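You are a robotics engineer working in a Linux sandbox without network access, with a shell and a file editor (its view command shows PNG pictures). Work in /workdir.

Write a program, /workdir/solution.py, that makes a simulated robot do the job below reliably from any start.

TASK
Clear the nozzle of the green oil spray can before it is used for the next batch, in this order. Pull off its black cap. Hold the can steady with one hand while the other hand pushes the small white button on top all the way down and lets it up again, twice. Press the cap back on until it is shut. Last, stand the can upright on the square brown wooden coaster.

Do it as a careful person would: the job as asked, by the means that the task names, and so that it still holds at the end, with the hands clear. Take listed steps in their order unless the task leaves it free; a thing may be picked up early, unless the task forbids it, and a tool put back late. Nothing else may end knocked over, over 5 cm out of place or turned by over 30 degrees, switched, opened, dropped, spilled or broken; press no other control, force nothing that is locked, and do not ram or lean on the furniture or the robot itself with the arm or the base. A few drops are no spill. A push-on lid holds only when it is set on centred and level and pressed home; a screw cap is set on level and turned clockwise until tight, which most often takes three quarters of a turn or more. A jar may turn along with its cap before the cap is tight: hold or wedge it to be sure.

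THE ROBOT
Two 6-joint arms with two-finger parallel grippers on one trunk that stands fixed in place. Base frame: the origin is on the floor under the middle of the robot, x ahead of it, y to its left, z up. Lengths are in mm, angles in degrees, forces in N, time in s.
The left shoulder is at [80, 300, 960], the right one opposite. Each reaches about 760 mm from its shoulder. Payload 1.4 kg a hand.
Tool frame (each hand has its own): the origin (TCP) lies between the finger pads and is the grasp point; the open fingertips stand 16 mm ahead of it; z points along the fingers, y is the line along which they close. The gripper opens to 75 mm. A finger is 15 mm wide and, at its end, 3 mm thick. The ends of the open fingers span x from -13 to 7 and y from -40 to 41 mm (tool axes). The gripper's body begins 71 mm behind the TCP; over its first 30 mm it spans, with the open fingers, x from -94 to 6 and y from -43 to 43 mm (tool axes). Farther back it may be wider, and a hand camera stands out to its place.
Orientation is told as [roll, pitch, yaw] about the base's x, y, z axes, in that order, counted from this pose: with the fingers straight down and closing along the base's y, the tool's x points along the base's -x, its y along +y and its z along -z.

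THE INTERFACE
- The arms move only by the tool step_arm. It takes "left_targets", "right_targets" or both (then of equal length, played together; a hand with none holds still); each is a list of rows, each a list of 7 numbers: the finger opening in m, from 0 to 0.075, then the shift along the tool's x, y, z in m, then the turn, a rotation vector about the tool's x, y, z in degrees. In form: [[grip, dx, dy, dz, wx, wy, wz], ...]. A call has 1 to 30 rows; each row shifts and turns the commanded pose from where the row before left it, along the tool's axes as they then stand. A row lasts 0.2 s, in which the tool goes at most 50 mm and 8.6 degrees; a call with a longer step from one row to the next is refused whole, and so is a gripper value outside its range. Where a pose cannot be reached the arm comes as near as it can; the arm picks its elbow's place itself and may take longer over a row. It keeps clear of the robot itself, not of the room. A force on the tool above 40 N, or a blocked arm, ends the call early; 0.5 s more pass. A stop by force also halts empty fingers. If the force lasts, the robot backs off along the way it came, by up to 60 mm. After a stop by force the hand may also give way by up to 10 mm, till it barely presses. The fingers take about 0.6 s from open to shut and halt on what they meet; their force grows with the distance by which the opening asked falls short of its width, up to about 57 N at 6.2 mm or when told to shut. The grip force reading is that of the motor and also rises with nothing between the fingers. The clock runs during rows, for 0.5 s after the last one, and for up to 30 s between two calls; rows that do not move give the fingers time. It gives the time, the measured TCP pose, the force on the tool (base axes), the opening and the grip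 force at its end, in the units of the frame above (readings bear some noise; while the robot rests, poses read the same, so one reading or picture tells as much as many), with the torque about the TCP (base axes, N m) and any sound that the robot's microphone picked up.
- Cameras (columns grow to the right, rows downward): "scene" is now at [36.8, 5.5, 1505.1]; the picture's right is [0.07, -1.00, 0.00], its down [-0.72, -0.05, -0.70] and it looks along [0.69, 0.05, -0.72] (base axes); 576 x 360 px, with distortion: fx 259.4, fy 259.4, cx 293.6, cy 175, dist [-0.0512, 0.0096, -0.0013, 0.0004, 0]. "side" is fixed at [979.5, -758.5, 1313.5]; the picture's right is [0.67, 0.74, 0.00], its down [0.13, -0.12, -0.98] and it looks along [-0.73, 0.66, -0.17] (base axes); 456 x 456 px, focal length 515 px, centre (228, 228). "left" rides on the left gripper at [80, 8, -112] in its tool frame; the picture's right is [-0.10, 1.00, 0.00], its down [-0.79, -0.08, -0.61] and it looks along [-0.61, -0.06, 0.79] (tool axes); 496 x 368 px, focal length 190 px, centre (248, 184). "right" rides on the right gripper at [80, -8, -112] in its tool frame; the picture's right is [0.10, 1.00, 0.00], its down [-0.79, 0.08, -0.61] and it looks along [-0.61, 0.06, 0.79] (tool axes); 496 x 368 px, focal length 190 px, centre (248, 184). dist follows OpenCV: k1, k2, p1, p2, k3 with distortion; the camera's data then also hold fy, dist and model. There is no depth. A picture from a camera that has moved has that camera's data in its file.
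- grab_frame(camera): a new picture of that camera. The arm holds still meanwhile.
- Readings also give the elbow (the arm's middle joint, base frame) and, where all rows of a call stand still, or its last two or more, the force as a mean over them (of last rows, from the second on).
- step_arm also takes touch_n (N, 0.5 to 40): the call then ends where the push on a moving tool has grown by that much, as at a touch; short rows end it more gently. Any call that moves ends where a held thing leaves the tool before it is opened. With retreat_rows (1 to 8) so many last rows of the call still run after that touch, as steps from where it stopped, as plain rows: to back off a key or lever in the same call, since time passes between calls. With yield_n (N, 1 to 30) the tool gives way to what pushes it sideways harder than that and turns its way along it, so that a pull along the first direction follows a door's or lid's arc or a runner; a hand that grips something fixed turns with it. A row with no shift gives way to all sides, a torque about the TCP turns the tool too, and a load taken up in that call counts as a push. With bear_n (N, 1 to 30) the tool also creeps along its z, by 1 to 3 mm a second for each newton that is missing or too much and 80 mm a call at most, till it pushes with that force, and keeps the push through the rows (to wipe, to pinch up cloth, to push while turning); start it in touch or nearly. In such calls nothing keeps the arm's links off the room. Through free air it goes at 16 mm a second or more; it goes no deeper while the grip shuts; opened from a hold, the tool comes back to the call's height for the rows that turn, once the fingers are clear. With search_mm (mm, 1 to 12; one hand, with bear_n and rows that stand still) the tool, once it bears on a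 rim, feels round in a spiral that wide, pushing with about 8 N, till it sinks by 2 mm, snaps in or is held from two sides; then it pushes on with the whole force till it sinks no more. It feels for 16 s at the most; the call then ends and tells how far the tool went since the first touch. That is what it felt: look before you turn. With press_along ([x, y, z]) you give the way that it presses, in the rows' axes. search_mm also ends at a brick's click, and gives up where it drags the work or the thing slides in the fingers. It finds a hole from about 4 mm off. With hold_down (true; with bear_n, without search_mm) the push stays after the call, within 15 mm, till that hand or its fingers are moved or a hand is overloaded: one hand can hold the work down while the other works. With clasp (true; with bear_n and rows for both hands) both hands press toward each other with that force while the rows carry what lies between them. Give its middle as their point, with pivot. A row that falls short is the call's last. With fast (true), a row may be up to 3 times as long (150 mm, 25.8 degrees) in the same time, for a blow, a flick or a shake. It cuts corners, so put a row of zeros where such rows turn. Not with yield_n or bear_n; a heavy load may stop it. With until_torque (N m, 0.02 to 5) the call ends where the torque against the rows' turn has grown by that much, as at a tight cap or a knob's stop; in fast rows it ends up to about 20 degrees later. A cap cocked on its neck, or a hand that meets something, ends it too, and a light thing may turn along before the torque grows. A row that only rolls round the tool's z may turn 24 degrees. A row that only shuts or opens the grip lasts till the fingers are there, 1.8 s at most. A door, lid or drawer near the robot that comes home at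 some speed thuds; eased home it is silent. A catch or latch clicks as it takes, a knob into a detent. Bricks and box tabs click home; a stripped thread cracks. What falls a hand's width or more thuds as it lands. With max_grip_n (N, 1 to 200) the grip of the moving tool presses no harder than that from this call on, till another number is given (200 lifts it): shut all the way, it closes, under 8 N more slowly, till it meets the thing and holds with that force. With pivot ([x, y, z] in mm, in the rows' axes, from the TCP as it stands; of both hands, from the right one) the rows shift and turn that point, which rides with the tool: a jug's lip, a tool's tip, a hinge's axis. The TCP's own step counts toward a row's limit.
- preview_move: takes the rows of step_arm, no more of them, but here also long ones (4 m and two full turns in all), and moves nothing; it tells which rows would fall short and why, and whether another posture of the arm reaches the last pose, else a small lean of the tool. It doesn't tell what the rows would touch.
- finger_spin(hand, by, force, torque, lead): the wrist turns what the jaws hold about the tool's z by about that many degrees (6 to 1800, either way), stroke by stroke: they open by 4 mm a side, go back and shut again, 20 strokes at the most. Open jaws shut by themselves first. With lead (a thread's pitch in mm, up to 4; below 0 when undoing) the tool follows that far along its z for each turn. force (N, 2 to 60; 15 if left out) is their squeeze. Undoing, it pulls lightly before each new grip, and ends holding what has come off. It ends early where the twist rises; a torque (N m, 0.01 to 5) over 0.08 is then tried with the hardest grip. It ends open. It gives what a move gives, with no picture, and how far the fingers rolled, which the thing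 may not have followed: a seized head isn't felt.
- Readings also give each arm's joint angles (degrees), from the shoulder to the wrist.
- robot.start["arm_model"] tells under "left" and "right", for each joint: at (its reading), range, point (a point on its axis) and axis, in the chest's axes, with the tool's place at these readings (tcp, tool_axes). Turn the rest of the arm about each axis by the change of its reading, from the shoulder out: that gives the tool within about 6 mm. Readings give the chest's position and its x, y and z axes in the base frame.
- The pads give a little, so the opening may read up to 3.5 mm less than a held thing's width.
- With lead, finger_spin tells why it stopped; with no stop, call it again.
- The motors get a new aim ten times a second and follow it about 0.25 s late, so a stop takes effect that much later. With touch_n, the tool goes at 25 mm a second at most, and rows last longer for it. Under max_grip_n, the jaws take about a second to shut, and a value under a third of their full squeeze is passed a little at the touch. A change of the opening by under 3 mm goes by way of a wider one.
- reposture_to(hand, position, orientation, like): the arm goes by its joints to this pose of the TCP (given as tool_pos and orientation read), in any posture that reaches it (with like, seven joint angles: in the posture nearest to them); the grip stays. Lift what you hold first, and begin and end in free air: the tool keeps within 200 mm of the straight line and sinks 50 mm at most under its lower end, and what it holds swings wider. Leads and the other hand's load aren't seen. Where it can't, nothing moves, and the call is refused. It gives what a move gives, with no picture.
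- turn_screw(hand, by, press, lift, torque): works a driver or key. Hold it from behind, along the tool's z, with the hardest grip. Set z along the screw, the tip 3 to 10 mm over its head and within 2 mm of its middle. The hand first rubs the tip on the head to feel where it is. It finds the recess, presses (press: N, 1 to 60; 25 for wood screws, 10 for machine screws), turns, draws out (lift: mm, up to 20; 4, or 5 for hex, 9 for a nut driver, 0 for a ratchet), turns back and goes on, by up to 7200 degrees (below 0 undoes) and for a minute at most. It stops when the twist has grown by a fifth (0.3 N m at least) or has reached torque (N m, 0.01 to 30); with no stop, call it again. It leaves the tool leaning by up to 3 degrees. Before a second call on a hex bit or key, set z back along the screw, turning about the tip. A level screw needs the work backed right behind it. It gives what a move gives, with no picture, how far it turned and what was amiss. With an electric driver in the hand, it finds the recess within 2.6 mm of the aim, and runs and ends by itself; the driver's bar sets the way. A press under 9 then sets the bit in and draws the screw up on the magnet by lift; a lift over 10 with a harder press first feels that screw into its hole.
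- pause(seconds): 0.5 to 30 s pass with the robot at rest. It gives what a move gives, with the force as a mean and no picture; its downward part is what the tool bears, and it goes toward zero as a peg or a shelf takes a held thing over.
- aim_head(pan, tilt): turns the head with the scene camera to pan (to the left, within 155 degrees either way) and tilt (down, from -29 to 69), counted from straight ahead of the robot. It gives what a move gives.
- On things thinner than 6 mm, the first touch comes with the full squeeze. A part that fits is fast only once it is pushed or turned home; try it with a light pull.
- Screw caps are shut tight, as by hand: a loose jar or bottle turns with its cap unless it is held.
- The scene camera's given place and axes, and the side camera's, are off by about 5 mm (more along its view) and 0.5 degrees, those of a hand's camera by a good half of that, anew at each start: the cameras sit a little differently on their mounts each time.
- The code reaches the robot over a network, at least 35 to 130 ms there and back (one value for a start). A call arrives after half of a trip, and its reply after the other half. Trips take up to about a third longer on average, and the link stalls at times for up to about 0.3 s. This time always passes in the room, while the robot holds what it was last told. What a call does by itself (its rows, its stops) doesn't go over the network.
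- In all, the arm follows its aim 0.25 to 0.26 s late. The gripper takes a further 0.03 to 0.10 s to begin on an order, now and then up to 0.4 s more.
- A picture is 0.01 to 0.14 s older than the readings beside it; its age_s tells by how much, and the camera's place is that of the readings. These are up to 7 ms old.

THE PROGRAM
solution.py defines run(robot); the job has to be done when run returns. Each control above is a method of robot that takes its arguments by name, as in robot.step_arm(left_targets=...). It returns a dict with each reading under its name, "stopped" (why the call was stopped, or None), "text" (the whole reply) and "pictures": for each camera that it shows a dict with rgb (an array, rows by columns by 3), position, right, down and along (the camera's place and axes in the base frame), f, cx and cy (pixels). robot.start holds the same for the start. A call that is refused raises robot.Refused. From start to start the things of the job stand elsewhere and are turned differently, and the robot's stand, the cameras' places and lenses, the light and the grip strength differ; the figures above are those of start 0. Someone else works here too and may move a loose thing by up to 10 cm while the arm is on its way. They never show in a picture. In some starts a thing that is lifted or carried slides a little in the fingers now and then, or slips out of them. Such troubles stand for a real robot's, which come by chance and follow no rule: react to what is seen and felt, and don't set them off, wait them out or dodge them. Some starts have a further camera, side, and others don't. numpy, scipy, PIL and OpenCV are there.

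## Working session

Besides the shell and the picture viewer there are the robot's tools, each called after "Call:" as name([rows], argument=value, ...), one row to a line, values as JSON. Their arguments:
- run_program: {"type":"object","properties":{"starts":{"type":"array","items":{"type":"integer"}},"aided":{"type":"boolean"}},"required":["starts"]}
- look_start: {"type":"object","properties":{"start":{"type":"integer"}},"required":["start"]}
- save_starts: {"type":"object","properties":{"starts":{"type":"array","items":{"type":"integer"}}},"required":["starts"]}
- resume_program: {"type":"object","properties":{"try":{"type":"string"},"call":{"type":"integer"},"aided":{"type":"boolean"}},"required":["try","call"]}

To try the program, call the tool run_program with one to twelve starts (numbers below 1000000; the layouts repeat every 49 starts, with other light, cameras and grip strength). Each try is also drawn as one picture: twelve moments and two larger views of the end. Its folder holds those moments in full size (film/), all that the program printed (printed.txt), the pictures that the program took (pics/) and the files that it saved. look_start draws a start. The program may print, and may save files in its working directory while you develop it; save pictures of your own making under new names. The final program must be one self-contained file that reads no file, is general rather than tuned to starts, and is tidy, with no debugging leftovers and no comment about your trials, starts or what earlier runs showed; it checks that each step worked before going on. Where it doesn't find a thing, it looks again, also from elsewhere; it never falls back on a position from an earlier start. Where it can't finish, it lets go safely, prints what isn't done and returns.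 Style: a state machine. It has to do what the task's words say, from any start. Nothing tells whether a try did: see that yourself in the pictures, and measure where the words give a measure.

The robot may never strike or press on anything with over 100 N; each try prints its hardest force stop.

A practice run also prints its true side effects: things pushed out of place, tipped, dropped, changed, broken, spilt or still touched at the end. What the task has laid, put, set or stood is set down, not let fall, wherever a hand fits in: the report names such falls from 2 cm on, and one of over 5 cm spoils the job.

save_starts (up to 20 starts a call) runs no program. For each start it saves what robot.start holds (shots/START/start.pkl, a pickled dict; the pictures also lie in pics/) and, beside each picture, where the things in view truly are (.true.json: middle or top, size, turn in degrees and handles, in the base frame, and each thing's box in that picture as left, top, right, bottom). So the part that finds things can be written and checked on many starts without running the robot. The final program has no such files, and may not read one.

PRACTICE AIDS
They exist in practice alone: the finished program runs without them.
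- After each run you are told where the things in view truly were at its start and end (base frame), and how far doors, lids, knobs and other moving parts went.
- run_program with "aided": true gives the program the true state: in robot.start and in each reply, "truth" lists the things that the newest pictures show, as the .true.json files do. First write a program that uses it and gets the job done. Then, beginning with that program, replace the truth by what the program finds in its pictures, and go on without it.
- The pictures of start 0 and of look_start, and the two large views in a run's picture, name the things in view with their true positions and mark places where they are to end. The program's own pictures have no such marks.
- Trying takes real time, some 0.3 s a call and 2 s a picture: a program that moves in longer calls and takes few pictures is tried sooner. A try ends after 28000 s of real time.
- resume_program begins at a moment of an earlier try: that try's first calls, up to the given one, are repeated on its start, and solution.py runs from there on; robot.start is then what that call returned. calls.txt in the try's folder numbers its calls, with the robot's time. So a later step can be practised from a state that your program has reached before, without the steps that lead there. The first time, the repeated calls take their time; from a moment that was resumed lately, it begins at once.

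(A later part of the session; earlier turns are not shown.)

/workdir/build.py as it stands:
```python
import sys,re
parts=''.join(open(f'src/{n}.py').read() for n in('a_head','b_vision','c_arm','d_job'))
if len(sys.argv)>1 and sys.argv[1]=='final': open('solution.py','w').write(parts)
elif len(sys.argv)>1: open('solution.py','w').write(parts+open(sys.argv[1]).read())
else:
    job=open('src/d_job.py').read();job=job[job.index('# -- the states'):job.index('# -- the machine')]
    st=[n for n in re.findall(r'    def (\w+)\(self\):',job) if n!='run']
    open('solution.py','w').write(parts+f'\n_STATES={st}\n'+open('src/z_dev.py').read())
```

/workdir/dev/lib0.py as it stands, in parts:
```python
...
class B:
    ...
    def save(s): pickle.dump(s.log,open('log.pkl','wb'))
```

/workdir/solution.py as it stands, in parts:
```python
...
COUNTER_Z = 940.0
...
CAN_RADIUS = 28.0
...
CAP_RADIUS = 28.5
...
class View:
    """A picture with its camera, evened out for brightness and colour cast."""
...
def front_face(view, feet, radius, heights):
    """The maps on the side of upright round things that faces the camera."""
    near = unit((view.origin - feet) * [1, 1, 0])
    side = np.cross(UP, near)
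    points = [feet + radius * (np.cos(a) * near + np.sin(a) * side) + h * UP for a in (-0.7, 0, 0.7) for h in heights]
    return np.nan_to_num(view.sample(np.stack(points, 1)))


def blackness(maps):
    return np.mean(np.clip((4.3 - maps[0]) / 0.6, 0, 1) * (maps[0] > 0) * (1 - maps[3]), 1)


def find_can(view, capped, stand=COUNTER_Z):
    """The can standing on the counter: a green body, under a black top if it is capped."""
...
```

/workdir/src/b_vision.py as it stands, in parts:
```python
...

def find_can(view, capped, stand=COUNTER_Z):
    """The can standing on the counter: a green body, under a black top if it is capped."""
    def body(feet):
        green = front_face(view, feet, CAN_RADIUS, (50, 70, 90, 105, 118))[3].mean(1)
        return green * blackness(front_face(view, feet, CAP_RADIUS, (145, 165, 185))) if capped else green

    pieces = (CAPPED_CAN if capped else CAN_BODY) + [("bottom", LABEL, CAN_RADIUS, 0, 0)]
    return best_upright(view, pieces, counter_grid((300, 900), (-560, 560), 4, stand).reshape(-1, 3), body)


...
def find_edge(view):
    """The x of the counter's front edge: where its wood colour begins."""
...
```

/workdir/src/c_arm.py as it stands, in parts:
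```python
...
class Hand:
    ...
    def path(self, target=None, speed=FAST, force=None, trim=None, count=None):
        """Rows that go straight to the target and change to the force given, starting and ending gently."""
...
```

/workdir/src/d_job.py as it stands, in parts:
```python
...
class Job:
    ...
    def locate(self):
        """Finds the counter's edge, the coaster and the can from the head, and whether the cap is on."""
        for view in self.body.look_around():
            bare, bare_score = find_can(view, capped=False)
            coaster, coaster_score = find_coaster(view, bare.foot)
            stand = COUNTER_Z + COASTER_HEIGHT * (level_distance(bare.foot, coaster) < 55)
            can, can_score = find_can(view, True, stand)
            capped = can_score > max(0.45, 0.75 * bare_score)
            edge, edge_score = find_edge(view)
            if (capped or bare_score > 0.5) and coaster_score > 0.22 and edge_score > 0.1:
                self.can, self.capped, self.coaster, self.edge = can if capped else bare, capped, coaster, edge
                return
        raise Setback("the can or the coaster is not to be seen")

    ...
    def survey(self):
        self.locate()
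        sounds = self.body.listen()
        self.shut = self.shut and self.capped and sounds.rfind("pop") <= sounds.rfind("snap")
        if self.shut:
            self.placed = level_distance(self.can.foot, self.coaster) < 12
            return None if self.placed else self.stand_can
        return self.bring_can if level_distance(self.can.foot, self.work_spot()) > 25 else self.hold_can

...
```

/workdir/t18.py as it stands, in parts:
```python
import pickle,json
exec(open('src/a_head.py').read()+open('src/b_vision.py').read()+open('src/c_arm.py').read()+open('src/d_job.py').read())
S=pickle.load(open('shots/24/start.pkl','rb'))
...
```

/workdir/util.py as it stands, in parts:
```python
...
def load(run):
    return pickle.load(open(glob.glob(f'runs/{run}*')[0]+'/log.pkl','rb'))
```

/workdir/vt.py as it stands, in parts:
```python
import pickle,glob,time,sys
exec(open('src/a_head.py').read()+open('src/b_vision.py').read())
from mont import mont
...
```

View /workdir/v/a.png

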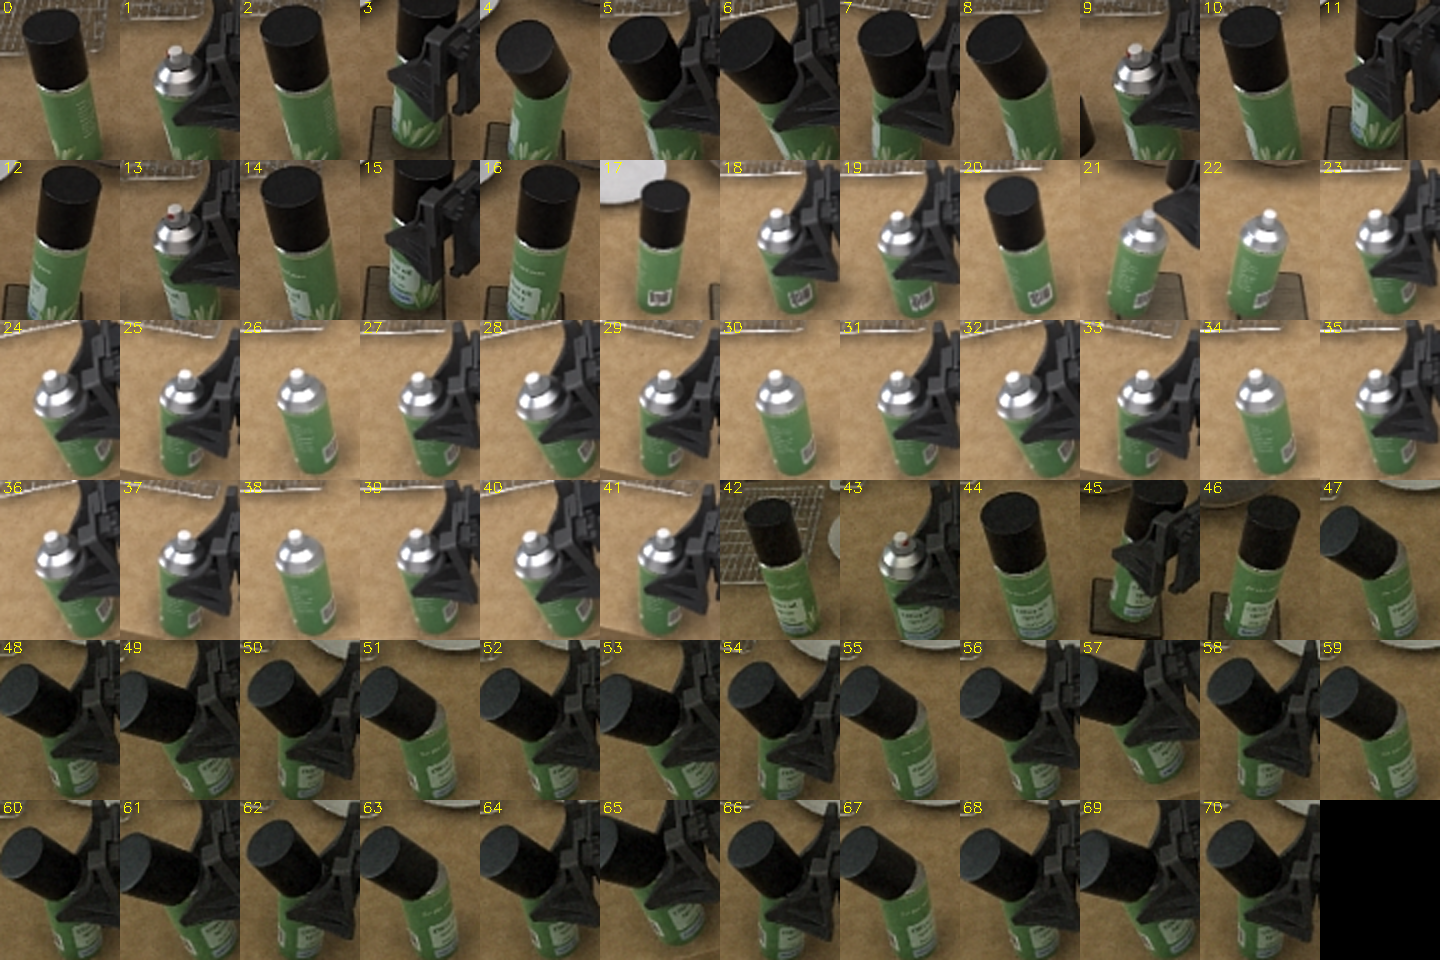

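```bash
cd /workdir && cat runs/043_start406/printed.txt; ls runs/043_start406/pics/*.png | sed 's/.*\///' | awk -F_ '$1>238 && $1<313' | tr '\n' ' '; python - <<'EOF'
import glob,os,json,numpy as np,cv2
from PIL import Image
ims=[]
for p in sorted(glob.glob('runs/043_start406/pics/*right.png')):
    n=int(os.path.basename(p)[:3])
    if 252<n<313:
        im=np.array(Image.open(p).convert('RGB'))[:320,110:390][::-1,::-1].copy();im=(255*(im/255)**.7).astype(np.uint8)
        j=json.load(open(p[:-4]+'.json'));cv2.putText(im,f"{n} {np.round(j['position']).astype(int).tolist()}",(2,14),0,.5,(255,255,0));ims.append(im)
while len(ims)%5: ims.append(ims[0]*0)
Image.fromarray(np.vstack([np.hstack(ims[i:i+5]) for i in range(0,len(ims),5)])).save('v/a.png')
EOF
```

```text
Setback: the cap did not snap shut
Setback: the right hand does not get to its place
Setback: the cap is not to be seen
Setback: the cap is not to be seen
Setback: the cap is not to be seen
Setback: the cap is not to be seen
Setback: the cap is not to be seen
Not done: shutting the cap, standing the can on the coaster
239_scene.png 242_right.png 246_right.png 248_right.png 253_right.png 258_right.png 261_right.png 269_right.png 275_right.png 279_right.png 281_right.png 285_right.png 287_right.png 289_right.png 294_scene.png 296_right.png 298_right.png 300_right.png 312_scene.png 
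```

View /workdir/v/a.png

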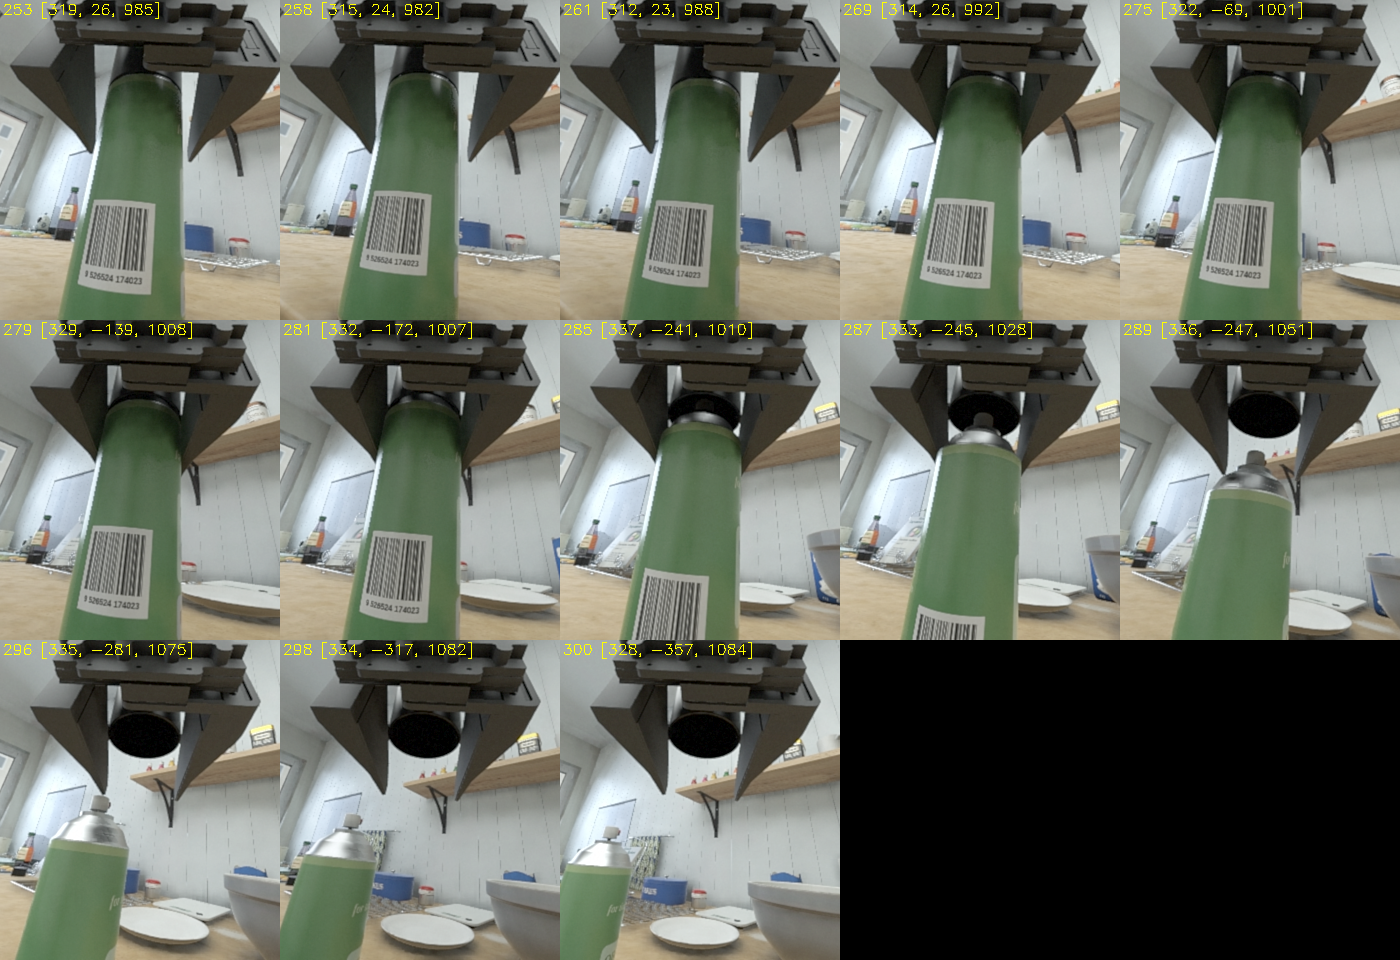

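```bash
cd /workdir && cat > t44.py <<'EOF'
import pickle,sys,glob,numpy as np
from scipy.spatial.transform import Rotation as Ro
np.set_printoptions(precision=1,suppress=True,linewidth=200)
for pat in sys.argv[1:]:
  for f in sorted(glob.glob(f'runs/{pat}_*/log.pkl')):
    L=pickle.load(open(f,'rb'));prev=75;out=[];fit=None
    for e in L:
        if e[0]=='fit' and e[2][0]=='right': fit=e[3]['out']
        if e[0]=='move' and e[2]=='right':
            d=e[3]
            if prev>65 and d['w']<62:
                p,R=d['pose'];u=R.T@fit[1];foot=R.T@(fit[0]-p);rim=foot+133*u
                out.append(f"{d['state'][0]} w{d['w']:.1f} rim x{rim[0]:.0f} z{rim[2]:.0f}")
            prev=d['w']
    print(f[5:-8],' | '.join(out[:6]))
EOF
python t44.py 039 042 045 046 047
```

```text
039_start118 h w55.1 rim x-40 z-2 | s w55.1 rim x-39 z-3
039_start123 b w54.9 rim x-38 z-1 | h w55.0 rim x-38 z-3 | s w54.9 rim x-39 z-2 | s w55.0 rim x-40 z-2
039_start24 b w55.3 rim x-35 z-0 | h w55.5 rim x-36 z-2 | s w55.3 rim x-39 z-1
039_start315 b w55.0 rim x-37 z-1 | h w55.4 rim x-38 z-3 | s w55.4 rim x-38 z-3
042_start302 b w54.7 rim x-35 z-9 | s w54.5 rim x-35 z-9 | b w54.7 rim x-35 z-10 | s w54.6 rim x-36 z-7 | b w54.9 rim x-37 z-9 | s w54.7 rim x-38 z-9
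042_start303 b w55.0 rim x-38 z-9 | s w54.5 rim x-35 z-13 | b w54.5 rim x-34 z-9 | s w54.8 rim x-34 z-8 | b w54.8 rim x-38 z-9 | s w54.5 rim x-36 z-10
042_start304 b w54.6 rim x-37 z-9 | s w54.2 rim x-37 z-8 | b w54.2 rim x-34 z-9 | s w54.2 rim x-37 z-10 | b w54.2 rim x-36 z-9 | s w54.2 rim x-33 z-8
042_start314 s w54.6 rim x-38 z-10 | b w54.2 rim x-36 z-11 | s w54.7 rim x-36 z-9 | b w54.7 rim x-35 z-10 | s w54.7 rim x-38 z-9
042_start315 b w54.6 rim x-36 z-11 | s w55.0 rim x-35 z-9 | b w55.0 rim x-34 z-9 | s w54.6 rim x-36 z-12 | b w55.0 rim x-36 z-9 | s w54.6 rim x-36 z-12
045_start400 b w55.3 rim x-35 z-9 | h w54.9 rim x-38 z-3 | h w54.9 rim x-37 z-4
045_start401 
045_start406 b w54.5 rim x-35 z-9 | h w55.2 rim x-38 z-3 | s w55.2 rim x-35 z-12
045_start407 b w54.8 rim x-35 z-9 | h w55.0 rim x-38 z-3 | s w55.2 rim x-35 z-8
045_start411 b w54.5 rim x-31 z-6 | h w55.4 rim x-37 z-2 | h w55.6 rim x-38 z0 | s w54.5 rim x-35 z-8 | b w54.5 rim x-37 z-10 | h w55.1 rim x-41 z-2
046_start123 b w54.1 rim x-40 z-8 | h w55.1 rim x-37 z-1 | s w54.2 rim x-40 z-11 | s w54.7 rim x-44 z-10
046_start126 b w54.8 rim x-43 z-9 | h w55.4 rim x-37 z-1 | s w54.6 rim x-43 z-10
046_start308 b w54.3 rim x-42 z-9 | h w55.4 rim x-35 z-1 | s w54.3 rim x-39 z-13
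046_start400 h w55.3 rim x-37 z2 | s w54.2 rim x-43 z-9
046_start401 h w55.1 rim x-39 z0 | s w54.2 rim x-41 z-8
046_start406 b w54.5 rim x-43 z-10 | h w55.2 rim x-38 z1 | s w54.2 rim x-44 z-8
046_start407 b w54.5 rim x-41 z-11 | h w55.5 rim x-39 z-1 | s w54.5 rim x-43 z-8
046_start411 h w55.4 rim x-39 z1 | s w54.3 rim x-43 z-9
047_start302 b w55.1 rim x-38 z-5 | s w55.0 rim x-36 z-5 | b w55.0 rim x-35 z-7 | s w55.1 rim x-38 z-6 | b w55.2 rim x-36 z-6 | s w55.2 rim x-38 z-5
047_start303 s w55.0 rim x-38 z-5 | b w55.0 rim x-36 z-6 | s w55.0 rim x-35 z-4 | b w55.0 rim x-38 z-5
047_start304 b w54.9 rim x-38 z-6 | s w54.9 rim x-39 z-5 | b w54.9 rim x-38 z-5 | s w54.9 rim x-37 z-5 | b w54.6 rim x-38 z-6 | s w54.2 rim x-38 z-8
047_start314 s w55.0 rim x-38 z-5 | b w55.0 rim x-35 z-5 | s w55.0 rim x-36 z-7 | b w55.0 rim x-36 z-7 | s w55.0 rim x-35 z-6
```

```bash
cd /workdir && ls runs/0[0-3]*/dev.txt | wc -l; grep SLID runs/0[0-3]*/dev.txt | cut -c1-100; grep -l "lost its load\|slid off" runs/*/printed.txt; cat > t45.py <<'EOF'
# true drops of the can / cap relative to the hand between calls
import pickle,sys,glob,numpy as np
n=0
for pat in sys.argv[1:]:
  for f in sorted(glob.glob(f'runs/{pat}_*/log.pkl')):
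    try: L=pickle.load(open(f,'rb'))
    except Exception: continue
    ref=None;out=[];n+=1
    for e in L:
        if e[0]!='move' or 'oil spray can' not in e[4]: continue
        d=e[3]
        if d['state'] in('bring_can','stand_can') and d['w']<62 and d['force'][2]>1:
            r=d['pose'][0][2]-e[4]['oil spray can']['centre'][2]
            if ref is not None and r-ref>4.5: out.append((e[1],d['state'][0],round(r-ref),d['w'],e[4]['oil spray can']['tilt']))
            ref=r
        elif d['state'] in('park_cap','shut_cap','fetch_cap') and e[2]=='left' and 48<d['w']<62 and 'spray can cap' in e[4] and abs(d['force'][2])<.1:
            r=d['pose'][0][2]-e[4]['spray can cap']['centre'][2]
            if ref is not None and r-ref>6: out.append((e[1],d['state'],round(r-ref),d['w']))
            ref=r
        else: ref=None
    if out: print(f[5:-8],out)
print(n)
EOF
python t45.py '01*' '02*' '03*' 045 046 2>&1 | cut -c1-200 | tail -30
```

```text
66
runs/020_start15/dev.txt:  SLID [-0.4  4.2 -0.3] 0.5210327400048239
runs/020_start24/dev.txt:  SLID [16.   0.2  2.5] 3.905420191231737
runs/020_start32/dev.txt:  SLID [ 3.5 -0.1 -3.2] 4.206882243881246
runs/020_start32/dev.txt:  SLID [-6.7  0.2  4.9] 0.658443380725289
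runs/020_start39/dev.txt:  SLID [ 5.1 -2.6 -3.9] 1.0314895498858565
runs/020_start4/dev.txt:  SLID [ 2.1  2.7 -2.3] 1.876378151371862
runs/021_start21/dev.txt:  SLID [-9.5 -4.8  6.6] 1.5145193966404629
runs/022_start2/dev.txt:  SLID [ 6.5 -3.4 -6.9] 3.5834526160142386
runs/028_start112/dev.txt:  SLID [11.4  2.7 -1.3] 3.524520432967938
runs/028_start123/dev.txt:  SLID [30.9  1.2  6.4] 1.8774903711728188
runs/030_start142/dev.txt:  SLID [ 8.5 -1.8 -1.5] 3.3163892876516603
runs/039_start123/dev.txt:  SLID [17.6  2.2  0.7] 3.3787403370863145
runs/039_start123/dev.txt:  SLID [-13.    0.3  -4.2] 0.5388001013111128
runs/039_start123/dev.txt:  SLID [18.1  2.8  3. ] 1.0879756947651276
runs/039_start315/dev.txt:  SLID [32.6 -0.8 -1.8] 3.8625814873860036
runs/047_start303/printed.txt
014_start15 [(25, 'b', 45, 55.5, 6)]
014_start7 [(26, 'b', 5, 55.4, 1)]
026_start105 [(29, 'b', 6, 54.8, 2)]
028_start112 [(35, 'b', 7, 55.0, 1)]
028_start118 [(219, 's', 42, 56.5, 3)]
028_start123 [(248, 's', 7, 55.0, 1)]
029_start134 [(32, 'b', 5, 55.1, 2)]
030_start142 [(230, 's', 5, 55.0, 1), (275, 's', 5, 55.0, 2)]
039_start123 [(267, 's', 16, 56.4, 1)]
045_start411 [(275, 'b', 30, 55.6, 3)]
046_start401 [(31, 'b', 8, 55.9, 0)]
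95
```

```bash
cd /workdir && sed -i 's/^CARRY_GRASP = Grasp(94.0, 3.0, 11.0).*/CARRY_GRASP = Grasp(92.0, 3.0, 12.0)  # a little deeper, so that a can that rocks stays between the fingers/' src/d_job.py && python build.py final && cat > t46.py <<'EOF'
import sys,glob,pickle
exec(open('solution.py').read())
R=[]
for f in sorted(glob.glob('runs/03*/log.pkl')+glob.glob('runs/04[56]*/log.pkl')):
    for e in pickle.load(open(f,'rb')):
        if e[0]=='scene' and e[3]['state']=='survey' and e[4].get('spray can cap',{}).get('tilt',0)<3 and e[4]['oil spray can']['tilt']<3:
            v=View(e[2][1]);bare,bs=find_can(v,False);c=e[4]['oil spray can']['centre'];stand=940+9*(c[2]>1021)
            can,cs=find_can(v,True,stand);b=blackness(front_face(v,bare.foot[None],CAP_RADIUS,(145,165,185)))[0]
            R.append((cs/bs,cs,bs,b))
            if cs/bs<.95 or b<.8: print(f,e[1],np.round(R[-1],2))
R=np.array(R);print(len(R),np.percentile(R,[0,2,50,100],0).round(2))
EOF
time python t46.py
```

```text
runs/030_start138/log.pkl 172 [0.   0.   0.66 0.  ]
runs/030_start140/log.pkl 155 [0.02 0.01 0.6  0.  ]
runs/030_start141/log.pkl 205 [0.01 0.   0.65 0.  ]
runs/030_start142/log.pkl 134 [0.   0.   0.66 0.  ]
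98 [[0.   0.   0.55 0.  ]
 [0.01 0.   0.55 0.  ]
 [1.11 0.7  0.63 1.  ]
 [1.18 0.75 0.69 1.  ]]
real	0m45.570s
user	0m41.292s
sys	0m5.251s
```

```bash
cd /workdir && python - <<'EOF'
def sub(path, old, new):
    s=open(path).read(); assert s.count(old)==1,(path,old,s.count(old)); open(path,'w').write(s.replace(old,new))
V,A,J='src/b_vision.py','src/c_arm.py','src/d_job.py'
sub(V,'''def find_can(view, capped, stand=COUNTER_Z):
    """The can standing on the counter: a green body, under a black top if it is capped."""
    def body(feet):
        green = front_face(view, feet, CAN_RADIUS, (50, 70, 90, 105, 118))[3].mean(1)
        return green * blackness(front_face(view, feet, CAP_RADIUS, (145, 165, 185))) if capped else green
''','''def black_top(view, feet):
    return blackness(front_face(view, feet, CAP_RADIUS, (145, 165, 185)))


def find_can(view, capped, stand=COUNTER_Z):
    """The can standing on the counter: a green body, under a black top if it is capped."""
    def body(feet):
        green = front_face(view, feet, CAN_RADIUS, (50, 70, 90, 105, 118))[3].mean(1)
        return green * black_top(view, feet) if capped else green
''')
sub(J,'''        """Finds the counter's edge, the coaster and the can from the head, and whether the cap is on."""''',
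'''        """Finds the counter's edge, the coaster and the can from the head, and whether the cap is on, and straight."""''')
sub(J,'''            capped = can_score > max(0.45, 0.75 * bare_score)
            edge, edge_score = find_edge(view)
            if (capped or bare_score > 0.5) and coaster_score > 0.22 and edge_score > 0.1:
                self.can, self.capped, self.coaster, self.edge = can if capped else bare, capped, coaster, edge
                return
''','''            straight = can_score > max(0.45, 0.85 * bare_score)
            edge, edge_score = find_edge(view)
            if (straight or bare_score > 0.5) and coaster_score > 0.22 and edge_score > 0.1:
                self.can, self.coaster, self.edge = can if straight else bare, coaster, edge
                self.capped = straight or black_top(view, bare.foot[None])[0] > 0.55
                self.shut = self.shut and straight
                return
''')
sub(J,"self.shut and self.capped and sounds","self.shut and sounds")
EOF
python build.py final; awk 'length>120' solution.py; python -m pyflakes solution.py 2>/dev/null; python -c "import ast;ast.parse(open('/workdir/solution.py').read())"
```

```text
(no output)
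```

Call:
run_program(starts=[500,501,502,503,504,505,506,507,508,509,510,511])

```text
start 500: the program ran to its end; ended at 265 s after 226 calls; force stops 0; side effects: none; picture: runs/048_start500/film.png
truly, at the start (base frame, mm): oil spray can middle [592.0, -116.0, 1016.0], turned -8.0 degrees; wooden coaster middle [474.0, -108.0, 944.0], turned -161.0 degrees
truly, at the end (base frame, mm): oil spray can middle [468.0, -104.0, 1025.0], turned 27.0 degrees; wooden coaster middle [474.0, -108.0, 944.0], turned -161.0 degrees; spray can cap middle [468.0, -104.0, 1113.0], turned 30.0 degrees; measuring jug middle [715.0, -540.0, 1012.0], turned -70.0 degrees
truly, parts that move: kitchen scale tare button slides from 0 (shut) to 2 (open) mm: -0 at the start, -0 to -0 on the way, -0 at the end; spray button slides from 0 (shut) to 3 (open) mm: -0 at the start, -0 to 3 on the way, -0 at the end; top drawer slides from 0 (shut) to 615 (open) mm: 0 at the start, 0 to 0 on the way, 0 at the end
Done.

start 501: the program ran to its end; ended at 294 s after 237 calls; force stops 0; side effects: none; picture: runs/048_start501/film.png
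truly, at the start (base frame, mm): oil spray can middle [472.0, 54.0, 1016.0], turned 133.0 degrees; wooden coaster middle [515.0, -220.0, 944.0], turned -48.0 degrees; spray can cap middle [472.0, 54.0, 1104.0], turned 133.0 degrees
truly, at the end (base frame, mm): oil spray can middle [518.0, -220.0, 1025.0], turned 149.0 degrees; wooden coaster middle [515.0, -220.0, 944.0], turned -48.0 degrees; spray can cap middle [518.0, -220.0, 1113.0], turned 144.0 degrees
truly, parts that move: spray button slides from 0 (shut) to 3 (open) mm: -0 at the start, -0 to 2.9 on the way, -0 at the end; top drawer slides from 0 (shut) to 615 (open) mm: 0 at the start, 0 to 0 on the way, 0 at the end
Done.

start 502: the program ran to its end; ended at 315 s after 267 calls; force stops 0; side effects: none; picture: runs/048_start502/film.png
truly, at the start (base frame, mm): oil spray can middle [536.0, 198.0, 1016.0], turned -110.0 degrees; wooden coaster middle [562.0, -228.0, 944.0], turned -69.0 degrees; spray can cap middle [536.0, 198.0, 1104.0], turned -110.0 degrees; right baking cupboard door middle [518.0, -346.0, 525.0], turned to 0.0 degrees (shut 0.0, open 108.0)
truly, at the end (base frame, mm): oil spray can middle [568.0, -227.0, 1025.0], turned -94.0 degrees; wooden coaster middle [562.0, -228.0, 944.0], turned -69.0 degrees; spray can cap middle [568.0, -227.0, 1113.0], turned -94.0 degrees
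truly, parts that move: right baking cupboard door turns from 0 (shut) to 108 (open) degrees: 0 at the start, 0 to 0 on the way, 0 at the end; spray button slides from 0 (shut) to 3 (open) mm: -0 at the start, -0 to 2.6 on the way, -0 at the end
Done.

start 503: the program ran to its end; ended at 273 s after 220 calls; force stops 0; side effects: none; picture: runs/048_start503/film.png
truly, at the start (base frame, mm): oil spray can middle [580.0, 110.0, 1016.0], turned -25.0 degrees; wooden coaster middle [592.0, -111.0, 944.0], turned 166.0 degrees; spray can cap middle [580.0, 110.0, 1104.0], turned -25.0 degrees; right baking cupboard door middle [518.0, -446.0, 525.0], turned to 0.0 degrees (shut 0.0, open 108.0)
truly, at the end (base frame, mm): oil spray can middle [597.0, -110.0, 1025.0], turned -7.0 degrees; wooden coaster middle [592.0, -111.0, 944.0], turned 166.0 degrees; spray can cap middle [597.0, -110.0, 1113.0], turned -12.0 degrees
truly, parts that move: right baking cupboard door turns from 0 (shut) to 108 (open) degrees: 0 at the start, 0 to 0 on the way, 0 at the end; spray button slides from 0 (shut) to 3 (open) mm: -0 at the start, -0 to 3 on the way, -0 at the end; top drawer slides from 0 (shut) to 615 (open) mm: 0 at the start, 0 to 0 on the way, 0 at the end
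Done.

start 504: the program ran to its end; ended at 254 s after 199 calls; force stops 0; side effects: none; picture: runs/048_start504/film.png
truly, at the start (base frame, mm): oil spray can middle [463.0, -78.0, 1016.0], turned 51.0 degrees; wooden coaster middle [430.0, -198.0, 944.0], turned -8.0 degrees; spray can cap middle [463.0, -78.0, 1104.0], turned 51.0 degrees
truly, at the end (base frame, mm): oil spray can middle [426.0, -195.0, 1025.0], turned 76.0 degrees; wooden coaster middle [430.0, -198.0, 944.0], turned -8.0 degrees; spray can cap middle [426.0, -195.0, 1113.0], turned 72.0 degrees; measuring jug middle [715.0, -540.0, 1012.0], turned -70.0 degrees
truly, parts that move: spray button slides from 0 (shut) to 3 (open) mm: -0 at the start, -0 to 3 on the way, -0 at the end; top drawer slides from 0 (shut) to 615 (open) mm: 0 at the start, 0 to 0 on the way, 0 at the end
Done.

start 505: the program ran to its end; ended at 272 s after 209 calls; force stops 0; side effects: none; picture: runs/048_start505/film.png
truly, at the start (base frame, mm): oil spray can middle [518.0, 116.0, 1016.0], turned 172.0 degrees; wooden coaster middle [484.0, -122.0, 944.0], turned -9.0 degrees; spray can cap middle [518.0, 116.0, 1104.0], turned 172.0 degrees; right baking cupboard door middle [468.0, -446.0, 525.0], turned to 0.0 degrees (shut 0.0, open 108.0)
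truly, at the end (base frame, mm): oil spray can middle [486.0, -133.0, 1025.0], turned -175.0 degrees; wooden coaster middle [484.0, -122.0, 944.0], turned -9.0 degrees; spray can cap middle [486.0, -133.0, 1113.0], turned -174.0 degrees
truly, parts that move: right baking cupboard door turns from 0 (shut) to 108 (open) degrees: 0 at the start, 0 to 0 on the way, 0 at the end; spray button slides from 0 (shut) to 3 (open) mm: -0 at the start, -0 to 2.8 on the way, -0 at the end; top drawer slides from 0 (shut) to 615 (open) mm: 0 at the start, 0 to 0 on the way, 0 at the end
Done.

start 506: the program ran to its end; ended at 296 s after 249 calls; force stops 0; side effects: none; picture: runs/048_start506/film.png
truly, at the start (base frame, mm): oil spray can middle [492.0, 29.0, 1016.0], turned 98.0 degrees; wooden coaster middle [539.0, -251.0, 944.0], turned -5.0 degrees; spray can cap middle [492.0, 29.0, 1104.0], turned 98.0 degrees; right baking cupboard door middle [468.0, -446.0, 525.0], turned to 0.0 degrees (shut 0.0, open 108.0)
truly, at the end (base frame, mm): oil spray can middle [543.0, -250.0, 1025.0], turned 142.0 degrees; wooden coaster middle [539.0, -251.0, 944.0], turned -5.0 degrees; spray can cap middle [543.0, -250.0, 1113.0], turned 136.0 degrees
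truly, parts that move: right baking cupboard door turns from 0 (shut) to 108 (open) degrees: 0 at the start, 0 to 0 on the way, 0 at the end; spray button slides from 0 (shut) to 3 (open) mm: -0 at the start, -0 to 2.7 on the way, -0 at the end; top drawer slides from 0 (shut) to 615 (open) mm: 0 at the start, 0 to 0 on the way, 0 at the end
Done.

start 507: the program ran to its end; ended at 216 s after 170 calls; force stops 0; side effects: none; picture: runs/048_start507/film.png
truly, at the start (base frame, mm): oil spray can middle [425.0, 105.0, 1016.0], turned 81.0 degrees; wooden coaster middle [583.0, -131.0, 944.0], turned 93.0 degrees; spray can cap middle [425.0, 105.0, 1104.0], turned 81.0 degrees
truly, at the end (base frame, mm): oil spray can middle [581.0, -130.0, 1025.0], turned 81.0 degrees; wooden coaster middle [584.0, -131.0, 944.0], turned 93.0 degrees; spray can cap middle [581.0, -130.0, 1113.0], turned 86.0 degrees; measuring jug middle [715.0, -490.0, 1012.0], turned -70.0 degrees
truly, parts that move: spray button slides from 0 (shut) to 3 (open) mm: -0 at the start, -0 to 3 on the way, -0 at the end; top drawer slides from 0 (shut) to 615 (open) mm: 0 at the start, 0 to 0 on the way, 0 at the end; kitchen scale tare button slides from 0 (shut) to 2 (open) mm: -0 at the start, -0 to -0 on the way, -0 at the end
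Done.

start 508: the program ran to its end; ended at 276 s after 223 calls; force stops 0; side effects: none; picture: runs/048_start508/film.png
truly, at the start (base frame, mm): oil spray can middle [602.0, -7.0, 1016.0], turned -102.0 degrees; wooden coaster middle [613.0, -122.0, 944.0], turned -57.0 degrees; right baking cupboard door middle [518.0, -346.0, 525.0], turned to 0.0 degrees (shut 0.0, open 108.0)
truly, at the end (base frame, mm): oil spray can middle [616.0, -118.0, 1025.0], turned -78.0 degrees; wooden coaster middle [613.0, -122.0, 944.0], turned -57.0 degrees; spray can cap middle [616.0, -118.0, 1113.0], turned -82.0 degrees
truly, parts that move: right baking cupboard door turns from 0 (shut) to 108 (open) degrees: 0 at the start, 0 to 0 on the way, 0 at the end; kitchen scale tare button slides from 0 (shut) to 2 (open) mm: -0 at the start, -0 to -0 on the way, -0 at the end; spray button slides from 0 (shut) to 3 (open) mm: -0 at the start, -0 to 2.7 on the way, -0 at the end
Done.

start 509: the program ran to its end; ended at 316 s after 262 calls; force stops 0; side effects: none; picture: runs/048_start509/film.png
truly, at the start (base frame, mm): oil spray can middle [563.0, 194.0, 1016.0], turned -82.0 degrees; wooden coaster middle [476.0, -182.0, 944.0], turned -11.0 degrees; spray can cap middle [563.0, 194.0, 1104.0], turned -82.0 degrees
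truly, at the end (base frame, mm): oil spray can middle [477.0, -179.0, 1025.0], turned -51.0 degrees; wooden coaster middle [476.0, -182.0, 944.0], turned -11.0 degrees; spray can cap middle [477.0, -179.0, 1113.0], turned -51.0 degrees; measuring jug middle [715.0, -440.0, 1012.0], turned -70.0 degrees
truly, parts that move: kitchen scale tare button slides from 0 (shut) to 2 (open) mm: -0 at the start, -0 to -0 on the way, -0 at the end; spray button slides from 0 (shut) to 3 (open) mm: -0 at the start, -0 to 3 on the way, -0 at the end
Done.

start 510: the program ran to its end; ended at 290 s after 224 calls; force stops 0; side effects: none; picture: runs/048_start510/film.png
truly, at the start (base frame, mm): oil spray can middle [636.0, 211.0, 1016.0], turned 9.0 degrees; wooden coaster middle [535.0, -186.0, 944.0], turned 12.0 degrees; spray can cap middle [636.0, 211.0, 1104.0], turned 9.0 degrees; right baking cupboard door middle [518.0, -346.0, 525.0], turned to 0.0 degrees (shut 0.0, open 108.0)
truly, at the end (base frame, mm): oil spray can middle [534.0, -193.0, 1025.0], turned 8.0 degrees; wooden coaster middle [535.0, -186.0, 944.0], turned 11.0 degrees; spray can cap middle [534.0, -193.0, 1113.0], turned 5.0 degrees
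truly, parts that move: right baking cupboard door turns from 0 (shut) to 108 (open) degrees: 0 at the start, 0 to 0 on the way, 0 at the end; spray button slides from 0 (shut) to 3 (open) mm: -0 at the start, -0 to 2.7 on the way, -0 at the end
Done.

start 511: the program ran to its end; ended at 318 s after 247 calls; force stops 0; side effects: none; picture: runs/048_start511/film.png
truly, at the start (base frame, mm): oil spray can middle [615.0, 145.0, 1016.0], turned 96.0 degrees; wooden coaster middle [631.0, -333.0, 944.0], turned 73.0 degrees; spray can cap middle [615.0, 145.0, 1104.0], turned 96.0 degrees; right baking cupboard door middle [518.0, -446.0, 525.0], turned to 0.0 degrees (shut 0.0, open 108.0)
truly, at the end (base frame, mm): oil spray can middle [638.0, -331.0, 1025.0], turned 87.0 degrees; wooden coaster middle [633.0, -333.0, 944.0], turned 73.0 degrees; spray can cap middle [638.0, -331.0, 1113.0], turned 81.0 degrees
truly, parts that move: right baking cupboard door turns from 0 (shut) to 108 (open) degrees: 0 at the start, 0 to 0 on the way, 0 at the end; spray button slides from 0 (shut) to 3 (open) mm: -0 at the start, -0 to 2.9 on the way, -0 at the end; top drawer slides from 0 (shut) to 615 (open) mm: 0 at the start, 0 to 0 on the way, 0 at the end
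Done.
```

```bash
cd /workdir && cp solution.py solution_v4_final.py && rm -rf src_v4 && cp -r src src_v4 && cmp solution.py runs/048_start511/solution.py && echo same && wc -l solution.py && cat runs/048_*/printed.txt | sort | uniq -c
```

```text
same
1109 solution.py
     12 Done.
```

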